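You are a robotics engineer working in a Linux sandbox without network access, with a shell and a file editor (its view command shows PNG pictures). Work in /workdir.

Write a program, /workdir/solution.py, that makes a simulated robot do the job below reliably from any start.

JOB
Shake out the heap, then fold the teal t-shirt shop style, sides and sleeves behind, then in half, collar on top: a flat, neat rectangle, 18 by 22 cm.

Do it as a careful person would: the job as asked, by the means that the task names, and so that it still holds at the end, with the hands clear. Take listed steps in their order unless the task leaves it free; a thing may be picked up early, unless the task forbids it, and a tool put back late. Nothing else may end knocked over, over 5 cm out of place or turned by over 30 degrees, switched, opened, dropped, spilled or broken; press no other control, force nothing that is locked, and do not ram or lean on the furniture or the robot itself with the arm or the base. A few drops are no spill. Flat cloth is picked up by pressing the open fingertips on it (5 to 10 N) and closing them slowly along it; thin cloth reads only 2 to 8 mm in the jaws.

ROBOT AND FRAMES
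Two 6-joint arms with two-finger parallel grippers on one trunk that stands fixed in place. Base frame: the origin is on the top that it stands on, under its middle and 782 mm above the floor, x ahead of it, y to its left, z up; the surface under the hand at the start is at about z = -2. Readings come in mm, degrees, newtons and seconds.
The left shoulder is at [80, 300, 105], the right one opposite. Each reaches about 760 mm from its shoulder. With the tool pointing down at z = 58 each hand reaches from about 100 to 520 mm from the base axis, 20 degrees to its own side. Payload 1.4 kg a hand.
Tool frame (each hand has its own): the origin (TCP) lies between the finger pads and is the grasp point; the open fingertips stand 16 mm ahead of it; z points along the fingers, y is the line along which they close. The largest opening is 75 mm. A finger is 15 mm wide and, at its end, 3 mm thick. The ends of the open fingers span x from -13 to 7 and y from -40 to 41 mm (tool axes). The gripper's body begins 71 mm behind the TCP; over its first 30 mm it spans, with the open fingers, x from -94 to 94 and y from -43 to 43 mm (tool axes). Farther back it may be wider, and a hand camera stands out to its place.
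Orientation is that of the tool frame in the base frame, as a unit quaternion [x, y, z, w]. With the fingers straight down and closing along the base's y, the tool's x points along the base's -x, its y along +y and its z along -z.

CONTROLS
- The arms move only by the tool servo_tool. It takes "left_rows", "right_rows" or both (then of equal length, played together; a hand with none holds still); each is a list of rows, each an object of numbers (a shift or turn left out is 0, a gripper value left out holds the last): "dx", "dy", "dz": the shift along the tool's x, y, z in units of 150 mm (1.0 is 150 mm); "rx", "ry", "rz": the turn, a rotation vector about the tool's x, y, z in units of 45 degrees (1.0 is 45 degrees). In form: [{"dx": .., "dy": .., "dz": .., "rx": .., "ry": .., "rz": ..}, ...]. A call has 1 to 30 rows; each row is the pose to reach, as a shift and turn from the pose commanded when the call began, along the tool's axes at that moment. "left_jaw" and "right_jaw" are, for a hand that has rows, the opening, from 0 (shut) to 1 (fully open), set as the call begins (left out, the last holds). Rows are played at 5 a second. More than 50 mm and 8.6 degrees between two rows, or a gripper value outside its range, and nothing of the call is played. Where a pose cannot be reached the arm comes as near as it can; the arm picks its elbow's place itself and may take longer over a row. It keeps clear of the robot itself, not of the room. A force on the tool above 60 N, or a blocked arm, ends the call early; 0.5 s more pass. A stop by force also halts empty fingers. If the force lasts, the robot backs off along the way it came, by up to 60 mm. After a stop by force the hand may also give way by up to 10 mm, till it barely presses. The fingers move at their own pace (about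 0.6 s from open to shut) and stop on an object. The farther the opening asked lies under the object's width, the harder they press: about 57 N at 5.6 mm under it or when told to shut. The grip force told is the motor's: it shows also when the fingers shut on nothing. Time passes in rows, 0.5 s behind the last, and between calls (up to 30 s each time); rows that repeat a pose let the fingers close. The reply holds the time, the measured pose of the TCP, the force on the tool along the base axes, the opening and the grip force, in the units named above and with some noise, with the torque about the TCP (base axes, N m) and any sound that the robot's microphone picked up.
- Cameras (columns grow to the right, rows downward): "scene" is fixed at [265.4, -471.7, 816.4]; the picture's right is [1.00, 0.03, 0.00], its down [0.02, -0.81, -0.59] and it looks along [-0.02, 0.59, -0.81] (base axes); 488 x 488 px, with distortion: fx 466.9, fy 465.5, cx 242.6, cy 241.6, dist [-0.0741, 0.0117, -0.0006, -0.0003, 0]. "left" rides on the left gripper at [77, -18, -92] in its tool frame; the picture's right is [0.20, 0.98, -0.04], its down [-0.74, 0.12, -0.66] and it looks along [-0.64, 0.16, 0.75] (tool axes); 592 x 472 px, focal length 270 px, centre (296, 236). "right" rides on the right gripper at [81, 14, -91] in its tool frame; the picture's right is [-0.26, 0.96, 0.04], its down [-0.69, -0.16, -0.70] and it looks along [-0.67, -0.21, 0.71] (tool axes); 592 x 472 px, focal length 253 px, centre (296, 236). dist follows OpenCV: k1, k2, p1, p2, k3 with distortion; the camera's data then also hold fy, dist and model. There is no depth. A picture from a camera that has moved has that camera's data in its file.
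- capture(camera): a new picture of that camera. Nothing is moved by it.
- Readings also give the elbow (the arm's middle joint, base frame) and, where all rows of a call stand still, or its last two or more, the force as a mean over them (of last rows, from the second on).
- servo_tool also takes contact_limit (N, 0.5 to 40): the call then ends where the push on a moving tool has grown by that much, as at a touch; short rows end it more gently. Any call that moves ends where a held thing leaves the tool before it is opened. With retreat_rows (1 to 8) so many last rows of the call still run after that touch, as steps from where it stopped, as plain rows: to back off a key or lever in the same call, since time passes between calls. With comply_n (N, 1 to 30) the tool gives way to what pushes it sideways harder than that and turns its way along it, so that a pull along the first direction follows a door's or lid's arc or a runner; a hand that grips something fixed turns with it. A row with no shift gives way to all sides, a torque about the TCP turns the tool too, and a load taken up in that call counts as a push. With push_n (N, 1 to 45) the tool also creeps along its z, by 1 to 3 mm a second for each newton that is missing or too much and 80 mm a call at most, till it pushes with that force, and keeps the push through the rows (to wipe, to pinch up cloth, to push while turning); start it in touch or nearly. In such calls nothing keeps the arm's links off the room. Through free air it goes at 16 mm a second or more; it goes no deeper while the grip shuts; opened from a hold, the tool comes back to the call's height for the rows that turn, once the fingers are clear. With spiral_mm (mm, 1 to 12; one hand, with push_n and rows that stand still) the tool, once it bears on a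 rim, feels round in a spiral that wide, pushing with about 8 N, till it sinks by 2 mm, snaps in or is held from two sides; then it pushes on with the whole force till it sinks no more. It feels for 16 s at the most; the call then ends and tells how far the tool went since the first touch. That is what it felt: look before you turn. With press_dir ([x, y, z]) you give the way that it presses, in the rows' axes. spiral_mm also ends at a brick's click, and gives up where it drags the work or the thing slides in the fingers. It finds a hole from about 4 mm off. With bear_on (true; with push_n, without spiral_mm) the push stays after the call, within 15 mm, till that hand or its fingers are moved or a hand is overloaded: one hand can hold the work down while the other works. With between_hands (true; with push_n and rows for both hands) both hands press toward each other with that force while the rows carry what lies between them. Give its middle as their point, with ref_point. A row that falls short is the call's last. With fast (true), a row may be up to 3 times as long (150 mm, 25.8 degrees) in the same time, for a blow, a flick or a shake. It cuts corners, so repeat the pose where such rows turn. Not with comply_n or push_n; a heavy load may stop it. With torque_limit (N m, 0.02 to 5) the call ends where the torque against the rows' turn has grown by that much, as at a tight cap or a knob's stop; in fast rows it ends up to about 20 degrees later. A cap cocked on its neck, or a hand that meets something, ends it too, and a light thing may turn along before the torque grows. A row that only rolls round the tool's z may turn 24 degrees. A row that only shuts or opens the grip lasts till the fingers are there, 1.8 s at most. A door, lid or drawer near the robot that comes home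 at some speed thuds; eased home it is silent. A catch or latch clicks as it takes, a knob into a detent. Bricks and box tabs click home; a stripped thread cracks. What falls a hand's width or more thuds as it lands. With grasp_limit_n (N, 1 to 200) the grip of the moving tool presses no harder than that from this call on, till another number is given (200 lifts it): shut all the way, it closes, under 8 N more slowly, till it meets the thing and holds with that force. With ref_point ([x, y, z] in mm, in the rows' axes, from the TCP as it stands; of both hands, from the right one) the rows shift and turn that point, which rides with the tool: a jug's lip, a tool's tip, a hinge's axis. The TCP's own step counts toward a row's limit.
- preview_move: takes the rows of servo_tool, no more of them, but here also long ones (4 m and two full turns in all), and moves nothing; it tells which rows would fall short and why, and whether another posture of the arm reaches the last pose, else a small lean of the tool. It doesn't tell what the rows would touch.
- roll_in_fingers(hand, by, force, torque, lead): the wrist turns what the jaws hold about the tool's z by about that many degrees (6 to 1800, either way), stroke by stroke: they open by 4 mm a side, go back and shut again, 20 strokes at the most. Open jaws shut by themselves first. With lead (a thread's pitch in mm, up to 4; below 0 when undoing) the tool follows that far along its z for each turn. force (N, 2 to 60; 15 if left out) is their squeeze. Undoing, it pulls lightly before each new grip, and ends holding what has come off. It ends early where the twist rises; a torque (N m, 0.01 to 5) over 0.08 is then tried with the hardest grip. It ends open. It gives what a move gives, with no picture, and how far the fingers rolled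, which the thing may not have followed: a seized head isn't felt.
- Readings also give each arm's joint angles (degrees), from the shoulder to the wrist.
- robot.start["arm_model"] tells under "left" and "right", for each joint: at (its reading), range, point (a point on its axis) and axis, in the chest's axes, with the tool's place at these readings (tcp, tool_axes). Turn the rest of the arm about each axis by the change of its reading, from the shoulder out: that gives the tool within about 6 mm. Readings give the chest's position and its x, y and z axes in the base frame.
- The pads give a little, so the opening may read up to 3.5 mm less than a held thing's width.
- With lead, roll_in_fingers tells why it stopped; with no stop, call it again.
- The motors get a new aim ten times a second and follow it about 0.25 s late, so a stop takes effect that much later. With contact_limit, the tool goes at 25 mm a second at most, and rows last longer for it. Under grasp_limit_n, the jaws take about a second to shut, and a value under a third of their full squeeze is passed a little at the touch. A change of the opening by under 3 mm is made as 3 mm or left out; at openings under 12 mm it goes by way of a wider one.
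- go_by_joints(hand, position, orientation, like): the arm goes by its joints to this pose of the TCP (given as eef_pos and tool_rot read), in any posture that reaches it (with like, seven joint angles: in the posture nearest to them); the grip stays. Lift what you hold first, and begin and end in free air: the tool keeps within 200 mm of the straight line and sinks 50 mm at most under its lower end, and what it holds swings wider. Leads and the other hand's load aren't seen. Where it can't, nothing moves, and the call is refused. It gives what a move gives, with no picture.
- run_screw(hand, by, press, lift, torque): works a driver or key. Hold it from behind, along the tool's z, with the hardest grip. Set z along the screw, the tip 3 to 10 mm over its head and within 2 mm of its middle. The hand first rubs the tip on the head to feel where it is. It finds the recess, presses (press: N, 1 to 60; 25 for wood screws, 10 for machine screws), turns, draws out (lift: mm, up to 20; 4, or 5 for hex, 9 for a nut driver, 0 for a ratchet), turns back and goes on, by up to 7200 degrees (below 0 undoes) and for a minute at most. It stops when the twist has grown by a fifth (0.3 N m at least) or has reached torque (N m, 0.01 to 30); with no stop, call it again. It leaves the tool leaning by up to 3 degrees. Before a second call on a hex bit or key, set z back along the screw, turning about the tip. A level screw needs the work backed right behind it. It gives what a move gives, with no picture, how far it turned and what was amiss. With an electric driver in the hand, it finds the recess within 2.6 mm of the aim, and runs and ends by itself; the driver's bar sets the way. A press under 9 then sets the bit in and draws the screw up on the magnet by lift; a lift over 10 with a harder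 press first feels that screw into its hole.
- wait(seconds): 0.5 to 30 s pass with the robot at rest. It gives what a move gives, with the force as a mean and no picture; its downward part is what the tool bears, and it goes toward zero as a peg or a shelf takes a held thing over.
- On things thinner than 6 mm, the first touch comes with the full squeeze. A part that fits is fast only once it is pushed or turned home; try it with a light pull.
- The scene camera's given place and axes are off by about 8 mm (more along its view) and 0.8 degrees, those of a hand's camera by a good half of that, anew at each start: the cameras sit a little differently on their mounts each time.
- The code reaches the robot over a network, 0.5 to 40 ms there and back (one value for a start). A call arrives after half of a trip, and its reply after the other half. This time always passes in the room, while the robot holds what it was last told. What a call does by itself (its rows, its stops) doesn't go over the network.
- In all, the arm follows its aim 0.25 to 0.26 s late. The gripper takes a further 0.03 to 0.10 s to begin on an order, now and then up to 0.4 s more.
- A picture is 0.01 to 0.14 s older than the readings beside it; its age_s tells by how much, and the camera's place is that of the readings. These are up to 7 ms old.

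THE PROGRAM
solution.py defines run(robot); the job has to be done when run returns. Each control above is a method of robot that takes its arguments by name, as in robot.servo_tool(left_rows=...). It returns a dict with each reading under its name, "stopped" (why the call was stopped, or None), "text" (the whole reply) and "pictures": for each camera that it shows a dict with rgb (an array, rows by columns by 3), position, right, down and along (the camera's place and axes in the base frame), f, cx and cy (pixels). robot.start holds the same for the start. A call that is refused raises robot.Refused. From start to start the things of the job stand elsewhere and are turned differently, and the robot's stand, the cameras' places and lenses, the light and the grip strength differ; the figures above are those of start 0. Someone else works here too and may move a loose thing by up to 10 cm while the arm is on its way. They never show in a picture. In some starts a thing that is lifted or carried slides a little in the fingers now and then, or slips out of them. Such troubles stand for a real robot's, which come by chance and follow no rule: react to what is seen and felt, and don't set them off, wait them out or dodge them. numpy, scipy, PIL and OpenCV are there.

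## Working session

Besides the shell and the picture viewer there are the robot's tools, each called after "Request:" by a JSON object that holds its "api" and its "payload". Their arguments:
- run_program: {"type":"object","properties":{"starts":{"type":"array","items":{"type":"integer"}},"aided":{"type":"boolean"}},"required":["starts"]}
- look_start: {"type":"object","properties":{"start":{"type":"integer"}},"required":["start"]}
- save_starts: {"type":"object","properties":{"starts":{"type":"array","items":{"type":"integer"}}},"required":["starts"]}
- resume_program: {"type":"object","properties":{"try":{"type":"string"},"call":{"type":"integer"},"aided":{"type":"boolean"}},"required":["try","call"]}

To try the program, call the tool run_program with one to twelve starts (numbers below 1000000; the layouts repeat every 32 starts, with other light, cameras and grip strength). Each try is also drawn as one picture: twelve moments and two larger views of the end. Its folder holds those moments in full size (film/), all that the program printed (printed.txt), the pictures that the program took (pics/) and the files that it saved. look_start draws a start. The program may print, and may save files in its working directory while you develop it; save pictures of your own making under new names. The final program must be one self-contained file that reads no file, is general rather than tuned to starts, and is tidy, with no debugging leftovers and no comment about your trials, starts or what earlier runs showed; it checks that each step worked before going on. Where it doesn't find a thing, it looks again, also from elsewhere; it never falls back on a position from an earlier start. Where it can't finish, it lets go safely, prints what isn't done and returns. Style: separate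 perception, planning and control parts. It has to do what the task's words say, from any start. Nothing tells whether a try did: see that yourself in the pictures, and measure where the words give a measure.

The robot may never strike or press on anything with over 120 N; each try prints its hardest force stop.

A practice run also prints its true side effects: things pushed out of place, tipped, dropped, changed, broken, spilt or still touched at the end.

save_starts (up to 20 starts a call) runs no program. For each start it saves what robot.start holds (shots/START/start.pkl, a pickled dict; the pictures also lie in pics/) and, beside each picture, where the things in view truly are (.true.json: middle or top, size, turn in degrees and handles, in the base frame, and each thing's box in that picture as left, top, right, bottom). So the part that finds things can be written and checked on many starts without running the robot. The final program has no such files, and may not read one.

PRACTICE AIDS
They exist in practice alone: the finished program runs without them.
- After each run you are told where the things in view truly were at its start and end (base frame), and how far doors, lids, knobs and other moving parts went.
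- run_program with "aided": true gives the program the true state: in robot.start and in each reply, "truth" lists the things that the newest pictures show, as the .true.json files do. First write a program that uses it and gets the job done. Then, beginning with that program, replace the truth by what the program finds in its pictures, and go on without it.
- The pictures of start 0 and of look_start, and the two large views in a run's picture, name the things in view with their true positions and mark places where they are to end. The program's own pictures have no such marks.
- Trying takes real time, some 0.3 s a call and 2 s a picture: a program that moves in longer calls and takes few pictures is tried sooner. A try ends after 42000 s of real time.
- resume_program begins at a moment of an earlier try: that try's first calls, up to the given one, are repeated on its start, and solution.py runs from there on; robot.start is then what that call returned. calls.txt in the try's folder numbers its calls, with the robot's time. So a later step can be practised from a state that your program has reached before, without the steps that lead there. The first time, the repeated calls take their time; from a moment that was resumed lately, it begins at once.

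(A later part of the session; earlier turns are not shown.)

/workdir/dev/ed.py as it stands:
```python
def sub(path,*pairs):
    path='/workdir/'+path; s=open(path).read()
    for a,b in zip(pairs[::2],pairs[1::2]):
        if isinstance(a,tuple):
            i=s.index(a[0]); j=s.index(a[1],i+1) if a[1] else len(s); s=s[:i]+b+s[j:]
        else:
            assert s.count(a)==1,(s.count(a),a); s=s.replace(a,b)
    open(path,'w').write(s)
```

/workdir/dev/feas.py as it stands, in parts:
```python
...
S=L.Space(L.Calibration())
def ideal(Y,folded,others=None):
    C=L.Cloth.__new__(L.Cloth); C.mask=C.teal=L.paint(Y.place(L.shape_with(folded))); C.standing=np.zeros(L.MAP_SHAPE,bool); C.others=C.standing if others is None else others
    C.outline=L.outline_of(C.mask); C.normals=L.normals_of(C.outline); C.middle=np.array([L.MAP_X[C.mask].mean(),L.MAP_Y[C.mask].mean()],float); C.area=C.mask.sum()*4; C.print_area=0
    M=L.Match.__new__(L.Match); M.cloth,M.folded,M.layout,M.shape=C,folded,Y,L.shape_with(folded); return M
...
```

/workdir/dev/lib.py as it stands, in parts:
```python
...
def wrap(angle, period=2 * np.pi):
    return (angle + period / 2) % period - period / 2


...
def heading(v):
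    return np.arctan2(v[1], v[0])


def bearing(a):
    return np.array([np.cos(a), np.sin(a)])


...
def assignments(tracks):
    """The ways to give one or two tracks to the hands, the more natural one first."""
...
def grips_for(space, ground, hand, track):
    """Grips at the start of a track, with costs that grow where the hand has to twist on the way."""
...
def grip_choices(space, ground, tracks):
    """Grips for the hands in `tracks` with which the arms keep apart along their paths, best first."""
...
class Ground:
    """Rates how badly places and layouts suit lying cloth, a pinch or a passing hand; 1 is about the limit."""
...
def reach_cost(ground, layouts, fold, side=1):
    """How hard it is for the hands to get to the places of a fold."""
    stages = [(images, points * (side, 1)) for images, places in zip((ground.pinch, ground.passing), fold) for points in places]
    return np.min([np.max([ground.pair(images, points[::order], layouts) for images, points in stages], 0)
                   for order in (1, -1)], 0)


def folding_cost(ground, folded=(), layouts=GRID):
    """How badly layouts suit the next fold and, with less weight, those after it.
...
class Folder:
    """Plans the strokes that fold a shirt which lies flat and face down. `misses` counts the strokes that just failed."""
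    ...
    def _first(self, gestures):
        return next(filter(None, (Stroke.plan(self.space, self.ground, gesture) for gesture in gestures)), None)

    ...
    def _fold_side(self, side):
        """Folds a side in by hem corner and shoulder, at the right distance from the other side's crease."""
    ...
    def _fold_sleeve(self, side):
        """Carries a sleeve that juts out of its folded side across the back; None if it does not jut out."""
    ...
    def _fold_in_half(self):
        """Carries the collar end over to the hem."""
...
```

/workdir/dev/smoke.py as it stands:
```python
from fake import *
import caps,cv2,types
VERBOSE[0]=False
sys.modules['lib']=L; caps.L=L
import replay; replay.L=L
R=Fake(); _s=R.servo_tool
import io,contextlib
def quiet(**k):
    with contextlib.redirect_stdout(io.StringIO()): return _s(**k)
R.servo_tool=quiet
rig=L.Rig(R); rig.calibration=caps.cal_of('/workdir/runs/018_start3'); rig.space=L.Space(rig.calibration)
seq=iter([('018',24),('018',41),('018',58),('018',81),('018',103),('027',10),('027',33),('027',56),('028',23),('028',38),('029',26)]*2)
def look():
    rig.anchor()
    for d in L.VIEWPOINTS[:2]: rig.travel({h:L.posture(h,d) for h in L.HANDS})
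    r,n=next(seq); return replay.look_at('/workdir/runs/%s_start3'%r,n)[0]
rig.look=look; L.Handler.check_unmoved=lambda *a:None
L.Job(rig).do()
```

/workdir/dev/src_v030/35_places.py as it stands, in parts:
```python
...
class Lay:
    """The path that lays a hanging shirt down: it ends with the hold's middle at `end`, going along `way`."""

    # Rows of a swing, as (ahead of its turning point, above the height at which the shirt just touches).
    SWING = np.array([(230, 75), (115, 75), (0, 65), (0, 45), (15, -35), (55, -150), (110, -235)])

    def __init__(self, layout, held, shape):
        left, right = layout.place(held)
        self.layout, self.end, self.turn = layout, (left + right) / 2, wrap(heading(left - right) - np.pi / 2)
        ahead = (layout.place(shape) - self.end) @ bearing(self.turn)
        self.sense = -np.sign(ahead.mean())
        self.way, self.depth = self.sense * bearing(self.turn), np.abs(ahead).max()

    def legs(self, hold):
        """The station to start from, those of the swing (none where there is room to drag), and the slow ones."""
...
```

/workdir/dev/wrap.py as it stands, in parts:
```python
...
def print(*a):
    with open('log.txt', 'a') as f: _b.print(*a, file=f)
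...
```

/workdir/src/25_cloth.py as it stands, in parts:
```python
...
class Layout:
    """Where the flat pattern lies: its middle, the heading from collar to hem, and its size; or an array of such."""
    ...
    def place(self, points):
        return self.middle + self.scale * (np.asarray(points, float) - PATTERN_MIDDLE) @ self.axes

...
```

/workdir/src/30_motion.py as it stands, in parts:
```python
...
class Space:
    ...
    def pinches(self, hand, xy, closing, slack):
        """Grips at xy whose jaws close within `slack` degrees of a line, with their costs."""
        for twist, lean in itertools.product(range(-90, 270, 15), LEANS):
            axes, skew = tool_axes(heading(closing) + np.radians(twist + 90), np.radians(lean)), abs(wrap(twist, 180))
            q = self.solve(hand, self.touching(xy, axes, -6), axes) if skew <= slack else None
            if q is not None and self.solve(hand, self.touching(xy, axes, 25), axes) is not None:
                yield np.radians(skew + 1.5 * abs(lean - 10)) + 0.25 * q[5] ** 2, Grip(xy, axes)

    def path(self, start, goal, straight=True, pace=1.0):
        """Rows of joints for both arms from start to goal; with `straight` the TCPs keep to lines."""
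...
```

```bash
cd /workdir/dev; sed -n 1,25p feas.py; cat > feas3.py <<'E'
# exact feasibility of side+, side-, sleeves, halve over layouts
from feas import *
def one(a):
    x,y,h=a; Y=L.Layout((x,y),np.radians(h)); out=''
    for folded,names in (((),'+-'),((1,-1),'sh')):
        M=ideal(Y,folded,np.zeros(L.MAP_SHAPE,bool)); M.sleeve_tip=lambda s:Y.place((s*145,310)); F=L.Folder(S,M)
        for n in names:
            G={'+':lambda:[F._fold_side(1)],'-':lambda:[F._fold_side(-1)],'s':lambda:[F._fold_sleeve(1),F._fold_sleeve(-1)],'h':lambda:[F._fold_in_half()]}[n]()
            out+=n if all(F._first([g]) for g in G) else '.'
    return out
if __name__=='__main__':
    ys=range(120,-61,-30); hs=(15,25,35,45,55,65); xs=(380,350,320,290)
    with Pool(2) as p:
        print('     ',*['%4d'%y for y in ys])
        for h in hs:
            for x in xs: print(h,x,*p.map(one,[(x,y,h) for y in ys]),flush=True)
E
time python3 feas3.py
```

```text
# feasibility maps of the fold strokes on an ideal shirt
import sys,time,pickle; sys.path.insert(0,'/workdir/dev')
import numpy as np, lib as L, cv2
from multiprocessing import Pool
cv2.setNumThreads(1)
S=L.Space(L.Calibration())
def ideal(Y,folded,others=None):
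    C=L.Cloth.__new__(L.Cloth); C.mask=C.teal=L.paint(Y.place(L.shape_with(folded))); C.standing=np.zeros(L.MAP_SHAPE,bool); C.others=C.standing if others is None else others
    C.outline=L.outline_of(C.mask); C.normals=L.normals_of(C.outline); C.middle=np.array([L.MAP_X[C.mask].mean(),L.MAP_Y[C.mask].mean()],float); C.area=C.mask.sum()*4; C.print_area=0
    M=L.Match.__new__(L.Match); M.cloth,M.folded,M.layout,M.shape=C,folded,Y,L.shape_with(folded); return M
def one(a):
    op,th,x,y=a; Y=L.Layout((x,y),np.radians(th)); t=time.time()
    F=L.Folder(S,ideal(Y,{'far':(),'near':(-1,),'half':(1,-1)}[op]))
    if op=='half': ok=F.fold_in_half()
    else: s=-1 if op=='far' else 1; ok=F.fold_side(s) and F.free_sleeve(s)
    return a,(bool(ok),time.time()-t)
if __name__=='__main__':
    TH=range(0,91,15); X=range(250,440,30); Yy=range(150,-100,-30); ops=sys.argv[1:]
    with Pool(2) as p: R=dict(p.map(one,[(op,th,x,y) for op in ops for th in TH for x in X for y in Yy],4))
    pickle.dump(R,open('/tmp/feas_%s.pkl'%'_'.join(ops),'wb'))
    for op in ops:
        print(op,'theta',list(TH),'y',Yy,'mean t %.1f max %.1f'%(np.mean([v[1] for k,v in R.items() if k[0]==op]),np.max([v[1] for k,v in R.items() if k[0]==op])))
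        for x in X[::-1]: print(x,*[''.join('#' if R[op,th,x,y][0] else '.' for y in Yy) for th in TH])
       120   90   60   30    0  -30  -60
15 380 .-sh +-sh +.sh +.sh +.sh +.sh +.sh
15 350 .-s. +-s. +-sh +.sh +.sh +.sh +.sh
15 320 .-s. .-s. +-s. +-s. +.sh +.s. +.s.
15 290 .-.. .-.. .-s. +-s. +-s. +.s. +.s.
25 380 +-s. +-sh +.sh +.sh +.sh +.sh +.sh
25 350 .-s. +-sh +-sh +-sh +.sh +.sh +.sh
25 320 .-s. +-s. +-s. +-s. +-s. +.s. +.s.
25 290 .-.. .-s. +-s. +-s. +-s. +-s. .-s.
35 380 .-sh +-sh +-sh +.sh +.sh +.sh +.sh
35 350 .-sh +-sh +-sh +-sh +-sh +.sh +.sh
35 320 .-s. +-s. +-s. +-s. +-sh +-sh +-sh
35 290 .-.. +-s. +-s. +-s. .-s. .-s. .-s.
45 380 .-sh +-sh +-sh +-sh +-sh +.sh +.s.
45 350 .-sh +-sh +-sh +-sh +-sh +-sh +-sh
45 320 .-s. +-s. +-s. +-sh +-sh +-sh +-sh
45 290 .-s. +-s. +-s. .-s. .-sh .-s. +-s.
55 380 .-s. +-sh +-sh +-sh +-sh +-s. +-s.
55 350 .-s. +-sh +-s. +-sh +-sh +-sh +-s.
55 320 .-s. +-s. +-s. +-s. +-sh +-sh +-s.
55 290 .-s. +-s. .-s. .-s. +-s. +-s. +-s.
65 380 .-sh +-sh +-sh +-sh +-sh +-s. +-s.
65 350 .-s. +-s. +-sh +-sh +-sh +-s. +-s.
65 320 .-s. +-s. +-s. +-s. +-sh +-s. +-s.
65 290 .-s. +-s. +-s. +-s. +-s. +-s. +-s.
real	2m0.764s
user	3m39.110s
sys	0m0.557s
```

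```bash
cd /workdir/dev; cat > t.py <<'E'
from feas import *
G=L.Ground(ideal(L.Layout((300,0),0.),(),np.zeros(L.MAP_SHAPE,bool)).cloth)
for h in (15,25,35,45,55):
    for x in (380,350,320):
        print(h,x,*['%.1f/%.1f/%.1f=%.1f '%(*[L.reach_cost(G,Y,L.SIDE_FOLD,s) for s in (1,-1)],L.reach_cost(G,Y,L.HALF_FOLD),L.folding_cost(G,(),Y)) for y in range(120,-61,-30) for Y in [L.Layout((x,y),np.radians(h))]])
E
python3 t.py
```

```text
15 380 1.4/1.1/1.5=2.4  0.6/1.0/0.6=1.9  0.3/0.9/0.4=1.7  0.1/0.9/0.6=1.7  0.2/1.0/1.2=1.8  0.2/1.2/2.0=1.9  0.3/1.5/2.9=2.1 
15 350 1.6/0.7/1.9=1.9  0.9/0.7/0.9=1.6  0.5/0.6/0.8=1.4  0.3/0.7/1.3=1.2  0.1/0.8/2.0=1.2  0.1/1.0/3.1=1.4  0.2/1.3/4.4=1.6 
15 320 2.1/0.5/2.7=2.0  1.3/0.5/1.9=1.6  0.8/0.4/1.8=1.4  0.5/0.5/2.3=1.5  0.4/0.7/3.1=1.5  0.4/1.0/4.4=1.7  0.5/1.3/4.9=1.9 
25 380 1.9/1.0/0.8=2.3  0.9/1.2/0.7=2.1  0.3/1.4/0.7=1.9  0.1/1.6/0.9=1.9  0.1/1.7/1.3=1.9  0.1/1.9/1.9=2.0  0.1/2.3/2.4=2.1 
25 350 2.0/0.7/0.7=1.5  1.0/0.8/1.0=1.5  0.4/1.0/1.4=1.2  0.2/1.2/1.8=1.2  0.3/1.4/2.5=1.3  0.4/1.7/3.3=1.4  0.4/2.1/4.2=1.6 
25 320 2.2/0.4/1.8=2.3  1.2/0.5/2.0=1.8  0.7/0.7/2.4=1.5  0.6/0.9/3.1=1.4  0.7/1.2/3.9=1.6  0.9/1.5/5.0=1.9  1.0/1.9/5.1=2.1 
35 380 2.5/0.9/1.0=2.4  1.3/1.1/0.8=2.4  0.5/1.2/0.7=2.1  0.1/1.5/0.7=2.0  0.2/1.7/0.8=2.1  0.2/2.0/1.0=2.1  0.2/2.3/1.2=2.2 
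35 350 2.5/0.6/1.0=1.6  1.4/0.7/1.3=1.5  0.6/0.9/1.4=1.4  0.4/1.0/1.6=1.3  0.5/1.3/1.9=1.4  0.6/1.5/2.3=1.5  0.6/1.8/2.3=1.6 
35 320 2.6/0.3/1.9=2.5  1.5/0.4/2.3=1.5  0.9/0.6/2.5=1.3  0.9/0.7/2.7=1.5  1.1/0.9/2.5=1.7  1.2/1.1/2.4=1.9  1.2/1.4/2.5=2.0 
45 380 2.7/0.7/1.1=2.3  1.5/0.8/0.9=2.2  0.7/1.0/0.7=2.0  0.3/1.1/0.6=1.9  0.3/1.3/0.5=1.9  0.2/1.6/0.4=1.9  0.1/1.8/0.7=2.0 
45 350 2.8/0.4/0.9=1.7  1.6/0.5/0.9=1.3  0.8/0.6/0.8=1.3  0.6/0.8/0.7=1.3  0.7/0.9/0.8=1.3  0.6/1.1/1.0=1.3  0.4/1.4/1.3=1.3 
45 320 2.9/0.2/1.7=1.9  1.7/0.3/1.7=1.1  1.3/0.4/1.6=1.0  1.3/0.5/1.6=1.2  1.3/0.6/1.9=1.3  1.2/0.8/2.0=1.5  1.0/1.0/2.4=1.7 
55 380 2.7/0.6/1.2=2.0  1.5/0.6/1.0=1.8  0.7/0.7/0.8=1.6  0.3/0.8/0.7=1.5  0.2/1.0/0.5=1.4  0.1/1.2/0.5=1.5  0.1/1.4/1.1=1.6 
55 350 2.8/0.3/1.0=1.9  1.6/0.4/0.8=1.0  0.9/0.4/0.6=1.0  0.6/0.5/0.5=1.0  0.5/0.6/0.5=1.0  0.3/0.8/0.8=0.9  0.2/1.0/1.4=0.9 
55 320 2.9/0.1/1.1=1.9  1.8/0.2/0.9=0.8  1.4/0.2/0.7=0.8  1.2/0.3/0.7=0.8  1.0/0.4/0.9=0.9  0.8/0.5/1.2=1.2  0.6/0.7/1.8=1.4 
```

```bash
cd /workdir/dev; cat > t.py <<'E'
from feas import *
import itertools
for x,y,h in ((350,60,55),(320,30,55),(320,60,45),(320,30,35),(320,30,25),(380,-30,55)):
    Y=L.Layout((x,y),np.radians(h)); M=ideal(Y,(1,-1),np.zeros(L.MAP_SHAPE,bool)); F=L.Folder(S,M); g=F._fold_in_half()
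    T=next(iter(L.assignments(g.tracks))); print(x,y,h,[(t.path[0,:2].round(),t.path[-1,:2].round()) for t in T.values()])
    d=lambda g:'%d/%d'%(round(np.degrees(L.wrap(L.heading(g.axes[:,1])-np.pi/2-Y.hemward))),round(np.degrees(np.arcsin(-g.axes[2,0]))))
    for hand,t in T.items():
        A=[d(g) for c,g in S.pinches(hand,t.path[0,:2],t.closing,t.slack)]; B=[d(g) for c,g in L.grips_for(S,F.ground,hand,t)]
        print('  ',hand,*[a+('' if a in B else 'x') for a in A if abs(int(a.split('/')[1]))>=30])
    print('   choices',len(list(itertools.islice(L.grip_choices(S,F.ground,T),30))))
E
python3 t.py
```

```text
350 60 55 [(array([180., -65.]), array([393., 244.])), (array([ 292., -141.]), array([508., 162.]))]
   left 135/30x 135/38x -135/30 -135/38 -120/30 -120/38 -60/-30 -45/-30
   right 45/-30x 45/30 45/38 60/-30x 60/30 60/38 75/-30 75/30 75/38 90/-30 105/-30 -135/-30 -120/-30 -120/30 -105/-30 -105/30 -105/38 -90/-30 -90/30 -90/38 -75/-30x -75/30 -75/38 -60/-30x -60/30 -60/38 -45/30
   choices 3
320 30 55 [(array([150., -95.]), array([363., 214.])), (array([ 262., -171.]), array([478., 132.]))]
   left 135/30x 135/38x -135/30 -135/38 -60/-30 -45/-30
   right 45/-30 45/30 45/38 60/-30 60/30 60/38 75/-30 75/30 90/-30 105/-30 -135/-30 -120/-30 -120/30 -105/-30 -105/30 -105/38 -90/-30 -90/30 -90/38 -75/-30 -75/30 -60/-30x -45/-30x
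   choices 2
320 60 45 [(array([132., -34.]), array([394., 233.])), (array([ 229., -128.]), array([493., 132.]))]
   left 135/30x -135/30 -135/38 -120/30 -60/-30 -45/-30
   right 45/-30x 60/-30x 60/30 60/38 75/-30 75/30 75/38 90/-30 90/30 90/38 105/-30 120/-30 -135/-30 -120/-30 -105/-30 -90/-30 -90/30 -90/38 -75/-30 -75/30 -75/38 -60/-30x -60/30 -60/38 -45/-30x
   choices 0
320 30 35 [(array([118., -26.]), array([420., 188.])), (array([ 198., -139.]), array([502.,  70.]))]
   left -60/-30 -45/-30
   right 45/-30x 60/-30 75/-30 90/-30 90/30 90/38 105/-30 105/30 105/38 -120/-30 -105/-30 -90/-30 -75/-30 -75/30 -75/38 -60/-30 -60/30 -60/38 -45/-30
   choices 0
320 30 25 [(array([112.,   7.]), array([447., 166.])), (array([ 169., -115.]), array([507.,  39.]))]
   left -60/-30 -45/-30
   right 45/-30x 60/-30 75/-30 90/-30 105/30 105/38 120/30 120/38 -90/-30 -75/-30 -60/-30 -45/-30
   choices 0
380 -30 55 [(array([ 210., -155.]), array([423., 154.])), (array([ 322., -231.]), array([538.,  72.]))]
   left -135/30 -135/38 -120/30 -120/38 -105/30 -105/38 -90/30 -90/38 -75/30 -75/38 -60/30 -60/38 -45/30 -45/38
   right 45/-30 60/-30 60/30 75/-30 90/-30 -135/30 -135/38 -120/30 -120/38 -105/-30 -105/30 -105/38 -90/-30 -90/30 -90/38 -75/-30 -75/30 -75/38 -60/-30x -60/30 -45/30 -45/38
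   choices 0
```

```bash
cd /workdir/dev; cat > t.py <<'E'
from ed import sub
sub('src/35_places.py',
'''self.sense * bearing(self.turn), np.abs(ahead).max()
''','''self.sense * bearing(self.turn), np.abs(ahead).max()
        self.end = self.end - self.HELD_BORDER * self.way
''',
'''(110, -235)])
''','''(110, -235)])
    HELD_BORDER = 22.0
''')
sub('dev/smoke.py',"('027',10),('027',33),('027',56),('028',23),('028',38),('029',26)]","('027',56),('024',29),('024',48),('028',38),('029',26),('029',26)]")
E
python3 t.py && cd .. && ./build.sh dev/logjob.py && cd dev && time python3 smoke.py; rm -f log.txt
```

```text
LOOK 0 a0.21 c0.20 f246 n(289,323,-64) 
PLAN heap l(379,178 f64 l10)
LOOK 0 a0.29 c0.28 f248 n(388,244,4) 
PLAN end l(320,12 f-72 l10)
LOOK 0 a0.38 c0.38 f189 n(352,29,80) 
PLAN ends<(440,0,155) l(269,242 f-103 l10) r(230,-119 f105 l10)
LOOK 0 a0.72 c0.75 f141 U(303,45,-155) 
PLAN shou<(350,-30,60) l(403,211 f-30 l10) r(494,10 f83 l30)
LOOK 0 a0.76 c0.79 f77s24 D(323,11,2) 
PLAN hem>(350,-10,65) l(511,156 f47 l10) r(516,-107 f-26 l20)
LOOK 0 a0.94 c0.94 f8s18 D(333,9,59) 
PLAN shou<(350,-30,60) l(152,-72 f-69 l20) r(348,-188 f-4 l10)
LOOK 0 a0.70 c0.72 f62s68 D(332,13,58) 
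PLAN side<(350,20,70) l(315,258 f-75 l0) r(156,-39 f102 l10)
LOOK 0 a0.51 c0.51 f138 n(367,-21,56) 
PLAN corn<(390,20,-155) l(483,144 f16 l10) r(338,-130 f-45 l10)
LOOK 0 a0.51 c0.49 f137 n(280,50,61) 
PLAN end l(500,160 f23 l10)
LOOK 0 a0.27 c0.27 f214 n(510,196,-121) 
PLAN ends<(440,10,165) l(502,186 f17 l10) r(286,95 f34 l38)
LOOK 0 a0.27 c0.27 f214 n(510,196,-121) 
PLAN corn<(390,20,-170) l(502,186 f2 l10) r(418,22 f108 l20)
LOOK 0 a0.21 c0.20 f246 n(289,323,-64) 
PLAN end l(502,219 f5 l10)
LOOK 0 a0.29 c0.28 f248 n(388,244,4) 
PLAN ends<(440,0,165) l(213,147 f-8 l20) r(451,121 f47 l30)
LOOK 0 a0.38 c0.38 f189 n(352,29,80) 
PLAN corn<(380,40,-160) l(280,241 f36 l10) r(384,29 f2 l10)
LOOK 0 a0.72 c0.75 f141 U(303,45,-155) 
PLAN shou<(350,-30,60) l(403,211 f-30 l10) r(494,10 f83 l30)
LOOK 0 a0.76 c0.79 f77s24 D(323,11,2) 
PLAN hem>(350,-10,65) l(511,156 f47 l10) r(516,-107 f-26 l20)
LOOK 0 a0.94 c0.94 f8s18 D(333,9,59) 
MATCH 0 a0.94 c0.94 f8 D(333,9,59)  k0.990 [205.1 291.6] [-218.9  331.7]
PLAN SIDE- l(563,97 f29 l30) r(372,-195 f-7 l10) [473.1 152.   14.    0. ] [ 297.  -149.2   14.     0. ]
LOOK 0 a0.70
LOOK 0 a0.51 c0.51 f138 n(367,-21,56) 
PLAN corn<(390,20,-155) l(483,144 f16 l10) r(338,-130 f-45 l10)
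LOOK 0 a0.51 c0.49 f137 n(280,50,61) 
PLAN end l(500,160 f23 l10)
LOOK 0 a0.27 c0.27 f214 n(510,196,-121) 
PLAN ends<(440,10,165) l(502,186 f17 l10) r(286,95 f34 l38)
LOOK 0 a0.27 c0.27 f214 n(510,196,-121) 
PLAN corn<(390,20,-170) l(502,186 f2 l10) r(418,22 f108 l20)Traceback (most recent call last):
  File "/workdir/dev/smoke.py", line 18, in <module>
    L.Job(rig).do()
    ~~~~~~~~~~~~~^^
  File "/workdir/solution.py", line 1730, in do
    packet = self.fold(self.spread(tolerance), tolerance)
                       ~~~~~~~~~~~^^^^^^^^^^^
  File "/workdir/solution.py", line 1695, in spread
    spreader = Spreader(self.space, self._look(), history, last_held)
                                    ~~~~~~~~~~^^
  File "/workdir/solution.py", line 1754, in <lambda>
    old = getattr(cls, name); setattr(cls, name, lambda self, *a, **k: f(old, self, *a, **k))
                                                                       ~^^^^^^^^^^^^^^^^^^^^
  File "/workdir/solution.py", line 1778, in _
    c = old(self)
  File "/workdir/solution.py", line 1686, in _look
    seen, cloth = self._attempt(self.rig.look)
                  ~~~~~~~~~~~~~^^^^^^^^^^^^^^^
  File "/workdir/solution.py", line 1678, in _attempt
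    return True, action(*arguments)
                 ~~~~~~^^^^^^^^^^^^
  File "/workdir/dev/smoke.py", line 16, in look
    r,n=next(seq); return replay.look_at('/workdir/runs/%s_start3'%r,n)[0]
        ~~~~^^^^^
StopIteration

real	0m41.930s
user	0m41.947s
sys	0m0.100s
```

```bash
cd /workdir && ls && wc -l src/* && cat build.sh && cat src/00_head* src/39_folds* src/50_job*
```

```text
__pycache__
build.sh
dev
pics
runs
shots
solution.py
src
start0
view
   26 src/00_head.py
  145 src/10_arm.py
  203 src/20_camera.py
  263 src/25_cloth.py
  175 src/30_motion.py
   58 src/32_grips.py
  174 src/35_places.py
  153 src/38_choice.py
  185 src/39_folds.py
  125 src/40_control.py
  153 src/45_skills.py
   86 src/50_job.py
 1746 total
#!/bin/bash
# usage: build.sh [extra file]  -> development build;  build.sh final -> tidy build
cd /workdir
if [ "$1" = final ]; then cat src/*.py > solution.py; else cat src/*.py "$@" dev/wrap.py > solution.py; fi
cat src/*.py > dev/lib.py
python3 -m py_compile solution.py
"""Shakes out a heaped t-shirt and folds it shop style with two arms.

Parts: geometry and arm model, perception, planning, control, and the job's steps.
Lengths are mm in the base frame and angles radians, unless a name says otherwise.
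"""
import collections
import contextlib
import functools
import itertools

import cv2
import numpy as np
from scipy import ndimage
from scipy.spatial import cKDTree
from scipy.spatial.transform import Rotation

HANDS = ("left", "right")
SIDE = {"left": 1.0, "right": -1.0}
OTHER = {"left": "right", "right": "left"}
UP = np.array([0.0, 0.0, 1.0])


class Setback(Exception):
    """A step did not work; the shirt has to be looked at anew."""


# ======================================================================================================
# Planning: folds
# ======================================================================================================

HEM_GRIP, SHOULDER_GRIP = np.array([[153.0, 20], [147, 378]])
# Places of the two hands, in the pattern, where they pinch and where they pass in a side's fold and in the last one.
SIDE_FOLD = np.array([(HEM_GRIP + (15, 0), SHOULDER_GRIP + (15, 0))]), np.array([((40, 20), (40, 378))])
HALF_FOLD = np.array([((95, 465), (-95, 465))]), np.array([((72, 50), (-72, 50))])
PACKET_EDGE = evenly(np.array([(-CREASE, 0), (CREASE, 0), (CREASE, FOLDED_LENGTH), (-CREASE, FOLDED_LENGTH)]), 60)
Gesture = collections.namedtuple("Gesture", "name tracks side", defaults=[0])


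def reach_cost(ground, layouts, fold, side=1):
    """How hard it is for the hands to get to the places of a fold."""
    stages = [(images, points * (side, 1)) for images, places in zip((ground.pinch, ground.passing), fold) for points in places]
    return np.min([np.max([ground.pair(images, points[::order], layouts) for images, points in stages], 0)
                   for order in (1, -1)], 0)


def folding_cost(ground, folded=(), layouts=GRID):
    """How badly layouts suit the next fold and, with less weight, those after it.

    Both hands can get at either side of a shirt that lies aslant, so its hem should point toward the roomy side.
    """
    sides = np.sort([reach_cost(ground, layouts, SIDE_FOLD, side) for side in (1, -1) if side not in folded], 0)
    first, *later = *sides, reach_cost(ground, layouts, HALF_FOLD)
    shape, slant = shape_with(folded)[::10], np.degrees(wrap(layouts.hemward)) * ground.roomy_side
    return (jointly(first, ground.worst(ground.lying, shape, layouts)) + 0.4 * np.sqrt(sum(later))
            + 0.2 * ground.covered(shape, layouts) + 0.5 * ground.covered(PACKET_EDGE, layouts)
            + excess(np.abs(slant - 42), 12, 25))


def arc(taken, start, end, arch, landing):
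    """The path that draws pinched cloth out to `start` and carries it over to `end`."""
    share = np.linspace(0, 1, 19)
    places = start + np.outer(1 - np.cos(share * np.pi), end - start) / 2
    heights = 8 + (landing - 8) * share + arch * norm(end - start) / 2 * np.sin(share * np.pi)
    return np.vstack([waypoints([taken], 10), waypoints(places, heights)])


class Stroke:
    """A gesture with its grips: the hands take the lying cloth, move along paths, and slip off it."""

    # Ways off the cloth, as (onward, up).
    SLIP, WIPE = ((8, 1), (20, 8), (22, 60)), ((8, 0), (20, 0), (32, 2), (38, 12), (38, 60))

    def __init__(self, space, gesture, grips, tracks):
        self.space, self.name, self.side, self.grips = space, gesture.name, gesture.side, grips
        self.paths = {hand: track.path for hand, track in tracks.items()}
        path = gesture.tracks[0].path
        self.length, onward = len(path), unit(path[-1, :2] - path[-2, :2]) * (self.name != "slide")
        self.exit = [self._station(-1, further * onward, dict.fromkeys(HANDS, -rise))
                     for further, rise in (self.WIPE if self.name == "halve" else self.SLIP)]

    def stations(self, depths=dict.fromkeys(HANDS, 0.0)):
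        return [self._station(k, (0, 0), depths) for k in range(self.length)]

    def _station(self, k, shift, depths):
        return {hand: self.space.along(hand, self.grips[hand], path[k] + np.r_[shift, -depths[hand], 0])
                for hand, path in self.paths.items()}

    @classmethod
    def plan(cls, space, ground, gesture):
        """The stroke that makes a gesture, or None where the arms cannot."""
        if min(sample(ground.to_standing, track.path).min() for track in gesture.tracks) < 50:
            return None
        for tracks in assignments(gesture.tracks):
            for grips in itertools.islice(grip_choices(space, ground, tracks), 15):
                with contextlib.suppress(Setback):
                    stroke, above = cls(space, gesture, grips, tracks), {**PARKED, **space.stations(grips, HOVER)}
                    if space.is_clear(above, space.route(above, [space.stations(grips, -8)] + stroke.stations() + stroke.exit)):
                        return stroke
        return None


class Folder:
    """Plans the strokes that fold a shirt which lies flat and face down. `misses` counts the strokes that just failed."""

    # A side is lifted and shaken so that its sleeve hangs free, and laid in with the sleeve trailing: (inward, up).
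    LIFT = [(0, 10), (-4, 12), (18, 50), (60, 105)] + [(85, 135), (118, 135)] * 3 + [(85, 135), (60, 115), (52, 100)]
    LAY_IN = np.array([(0.05, 90), (0.3, 74), (0.55, 58), (0.75, 42), (0.9, 28), (1.0, 14)])
    SHOULDER_TRAVEL, LEAST_JUT = 88.0, 25.0
    # Cloth that the crease and the pinch use up, at the hem, the sleeve and the collar.
    HEM_USE, SLEEVE_USE, COLLAR_USE = 26.0, 35.0, 25.0
    THICK_PLACES = np.array([(45, 100), (-45, 100), (-45, 170), (45, 170)])

    def __init__(self, space, match, misses=0):
        self.space, self.match, self.misses = space, match, misses
        self.cloth, self.layout, self.ground = match.cloth, match.layout, Ground(match.cloth)

    def next_stroke(self):
        """The next step of the folding, or a slide to where it can be made, or None."""
        sides = sorted({1, -1} - set(self.match.folded), key=lambda side: reach_cost(self.ground, self.layout, SIDE_FOLD, side))
        gestures = (list(map(self._fold_side, sides)) or list(filter(None, map(self._fold_sleeve, self.match.folded)))
                    or [self._fold_in_half()])
        return self._first(gestures if self.misses != 2 else []) or self._first(
            slide for slide, target in self._slides() if self._first(self._moved(each, target) for each in gestures))

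    def pats(self):
        """Poses in which the backs of one hand's fingers lie flat on the thick places of the folded shirt."""
        places = self.layout.place(self.THICK_PLACES)
        hand = min(HANDS, key=lambda hand: abs(norm(places.mean(0) - NOMINAL[hand].base[:2]) - 500))
        facings = [self.space.outward(hand, xy) for xy in places]
        return [{hand: Grip(xy + 35 * bearing(facing), tool_axes(facing, np.pi / 4))} for xy, facing in zip(places, facings)]

    def _first(self, gestures):
        return next(filter(None, (Stroke.plan(self.space, self.ground, gesture) for gesture in gestures)), None)

    def _bite(self, edge, inward, depth):
        return edge + (depth + 5 * min(self.misses, 2)) * inward

    def _fold_side(self, side):
        """Folds a side in by hem corner and shoulder, at the right distance from the other side's crease."""
        layout, match = self.layout, self.match
        inward, crease = -side * layout.axes[0], CREASE
        if match.folded:
            crease = np.clip(2 * CREASE - layout.scale * match.crease_at(-side, 35), CREASE - 15, CREASE + 10)
        hem, shoulder = (match.edge_at(point * (side, 1)) for point in (HEM_GRIP + (17, 0), SHOULDER_GRIP + (3, 7)))
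        hem_travel = 2 * ((layout.middle - hem) @ inward - crease) - self.HEM_USE
        tracks = []
        for edge, closing, depth, travel in ((hem, inward, 4, hem_travel),
                                             (shoulder, self.cloth.inward(shoulder), 7, self.SHOULDER_TRAVEL)):
            start = self.LIFT[-1][0]
            shifts, heights = np.vstack([self.LIFT, self.LAY_IN * (travel - start, 1) + (start, 0)]).T
            tracks.append(Track(waypoints(self._bite(edge, closing, depth) + np.outer(shifts, inward), heights), closing))
        return Gesture("side", tracks, side)

    def _fold_sleeve(self, side):
        """Carries a sleeve that juts out of its folded side across the back; None if it does not jut out."""
        tip = self.match.sleeve_tip(side)
        reach = side * self.layout.local(tip)[0]
        if reach < CREASE + self.LEAST_JUT:
            return None
        flap = min(CUFF_HIGH[0], reach + self.SHOULDER_TRAVEL + 15) - CREASE
        start, end = self.layout.place(np.array([(CREASE + flap, 310), (CREASE - flap + self.SLEEVE_USE, 310)]) * (side, 1))
        path = arc(self._bite(tip, self.cloth.inward(tip, 30), 8), start, end, 0.85, 16)
        return Gesture("sleeve", [Track(np.delete(path, range(1, 10), 0), self.layout.axes[0])], side)

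    def _fold_in_half(self):
        """Carries the collar end over to the hem."""
        layout, hemward = self.layout, -self.layout.axes[1]
        u, v = layout.local(self.cloth.outline).T
        hem, top = (self.cloth.outline @ hemward)[[np.argmin(np.abs(u) + np.abs(v)), np.argmax(v)]]
        collar_end, hem_end = (np.array([side * self.match.crease_at(side, at) for side in (1, -1)]) for at in (375, 35))
        half = np.clip(np.ptp(collar_end) / 2 - 20, 60, 70)
        tracks = []
        for side in (1, -1):
            edge = self.cloth.outline[np.argmin(np.abs(u - collar_end.mean() - side * half) + 1e3 * (v < 300))]
            taken = self._bite(edge, hemward, 9)
            start = taken + 3 * side * layout.axes[0]
            travel = hem + top - 2 * taken @ hemward - self.COLLAR_USE
            end = start + travel * hemward + (hem_end.mean() - collar_end.mean()) * layout.axes[0]
            tracks.append(Track(arc(taken, start, end, 0.6, 18), hemward, 45))
        return Gesture("halve", tracks)

    def _moved(self, gesture, target):
        """A gesture as it would be if the shirt lay at another layout."""
        turn = self.layout.axes.T @ target.axes
        return gesture._replace(tracks=[
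            track._replace(path=np.c_[target.middle + (track.path[:, :2] - self.layout.middle) @ turn, track.path[:, 2:]],
                           closing=track.closing @ turn) for track in gesture.tracks])

    def _slides(self):
        """Gestures that press on the leading edge and draw the shirt along the table, with where it lies then."""
        layout, folded = self.layout, self.match.folded
        left, right = (side * (55 if side in folded else 126) for side in (1, -1))
        corners = np.array([(left, 35), (left, 365), (right, 365), (right, 35), (left, 35)])
        edges = [corners[k:k + 2] for k in range(4)] if len(folded) < 2 else [corners[:2] * (0, 1)]
        need, options = folding_cost(self.ground, folded), []
        for edge in edges:
            outward = -across(unit((edge[1] - edge[0]) @ layout.axes))
            starts = np.array(sorted(layout.place(edge), key=lambda xy: -xy[1]))
            points = PATTERN_MIDDLE + (starts - layout.middle) @ layout.axes.T
            costs = jointly(need, self.ground.pair(self.ground.pinch, points))
            for start, point in zip(starts, points):
                shift = GRID.place(point) - start
                costs = costs + norm(shift) / 1200 + (len(folded) < 2) * excess(0.7 * norm(shift) - shift @ outward, 0, 25)
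            options += [(cost, (starts, points, target)) for cost, target in best_layouts(costs)
                        if cost < 2.5 and abs(wrap(target.hemward - layout.hemward)) < np.radians(32)]
        for starts, points, target in cheapest(options, 8):
            yaws = np.linspace(0, wrap(target.hemward - layout.hemward), 12)
            yield Gesture("slide", [Track(waypoints(np.linspace(start, end, len(yaws)), 0, yaws), layout.axes[1])
                                    for start, end in zip(starts, target.place(points))]), target


# ======================================================================================================
# The job
# ======================================================================================================

class Job:
    """Spreads and folds the shirt. It is looked at after every step, and spread anew where a fold went wrong."""

    MOST_MOVES, MOST_STROKES = 22, 14
    # For each attempt: by how many mm the shirt may be out of shape.
    TOLERANCES = (16, 18, 22, 28, 40)

    def __init__(self, rig):
        self.rig, self.space, self.handler = rig, rig.space, Handler(rig)

    def _attempt(self, action, *arguments):
        """Tells whether an action went through, and what it returned; after a setback the hands are freed."""
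        try:
            return True, action(*arguments)
        except Setback as setback:
            print("Setback:", setback)
            self.handler.recover()
            return False, None

    def _look(self):
        for _ in range(3):
            seen, cloth = self._attempt(self.rig.look)
            if seen:
                return cloth
        raise Setback("the shirt cannot be found")

    def spread(self, tolerance):
        """Shakes the shirt out and lays it down till it lies flat and face down where it can be folded."""
        history, last_held, failures = [], (), 0
        for count in range(self.MOST_MOVES):
            spreader = Spreader(self.space, self._look(), history, last_held)
            match = spreader.match
            if (match.is_open and not match.face_up and max(match.flaw(), match.sleeve_flaw()) < tolerance + max(count - 8, 0)
                    and folding_cost(spreader.ground, (), match.layout) < 4 and Folder(self.space, match).next_stroke()):
                return match
            moves = list(itertools.islice(spreader.moves(), max(failures, 1)))
            if not moves:
                raise Setback("the shirt lies out of reach")
            done, held = self._attempt(self.handler.carry_out, match.cloth, moves[-1])
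            failures = 0 if done else failures + 1
            if done:
                history, last_held = history + [moves[-1].name], held
        raise Setback("the shirt could not be spread flat")

    def fold(self, match, tolerance):
        """Folds sides and sleeves in and the shirt in half. Returns the packet, or None where a step spoilt the shape."""
        misses = 0
        for _ in range(self.MOST_STROKES):
            folder = Folder(self.space, match, misses)
            stroke = folder.next_stroke()
            if stroke is None:
                break
            done, _ = self._attempt(self.handler.stroke, match.cloth, stroke)
            misses, cloth = 0 if done else misses + 1, self._look()
            if stroke.name == "halve" and cloth.area < 0.8 * match.cloth.area:
                self._attempt(self.handler.pat, folder.pats())
                return Packet(self._look())
            outcomes = [match.folded] + ([match.folded + (stroke.side,)] if stroke.name == "side" else [])
            match = min((Match(cloth, match.layout.hemward, folded) for folded in outcomes), key=Match.flaw)
            if match.flaw() > tolerance + 8:
                break
        return None

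    def do(self):
        for tolerance in self.TOLERANCES:
            packet = self.fold(self.spread(tolerance), tolerance)
            if packet and packet.is_neat(tolerance):
                print(f"The shirt is folded, {packet.width:.0f} by {packet.length:.0f} mm, with the collar on top.")
                return
        raise Setback("the shirt is not folded neatly")


def run(robot):
    rig = Rig(robot)
    try:
        rig.calibrate()
        Job(rig).do()
    except Setback as setback:
        print("The job is not done:", setback)
        with contextlib.suppress(Setback):
            Handler(rig).recover()
            rig.travel(PARKED)
```

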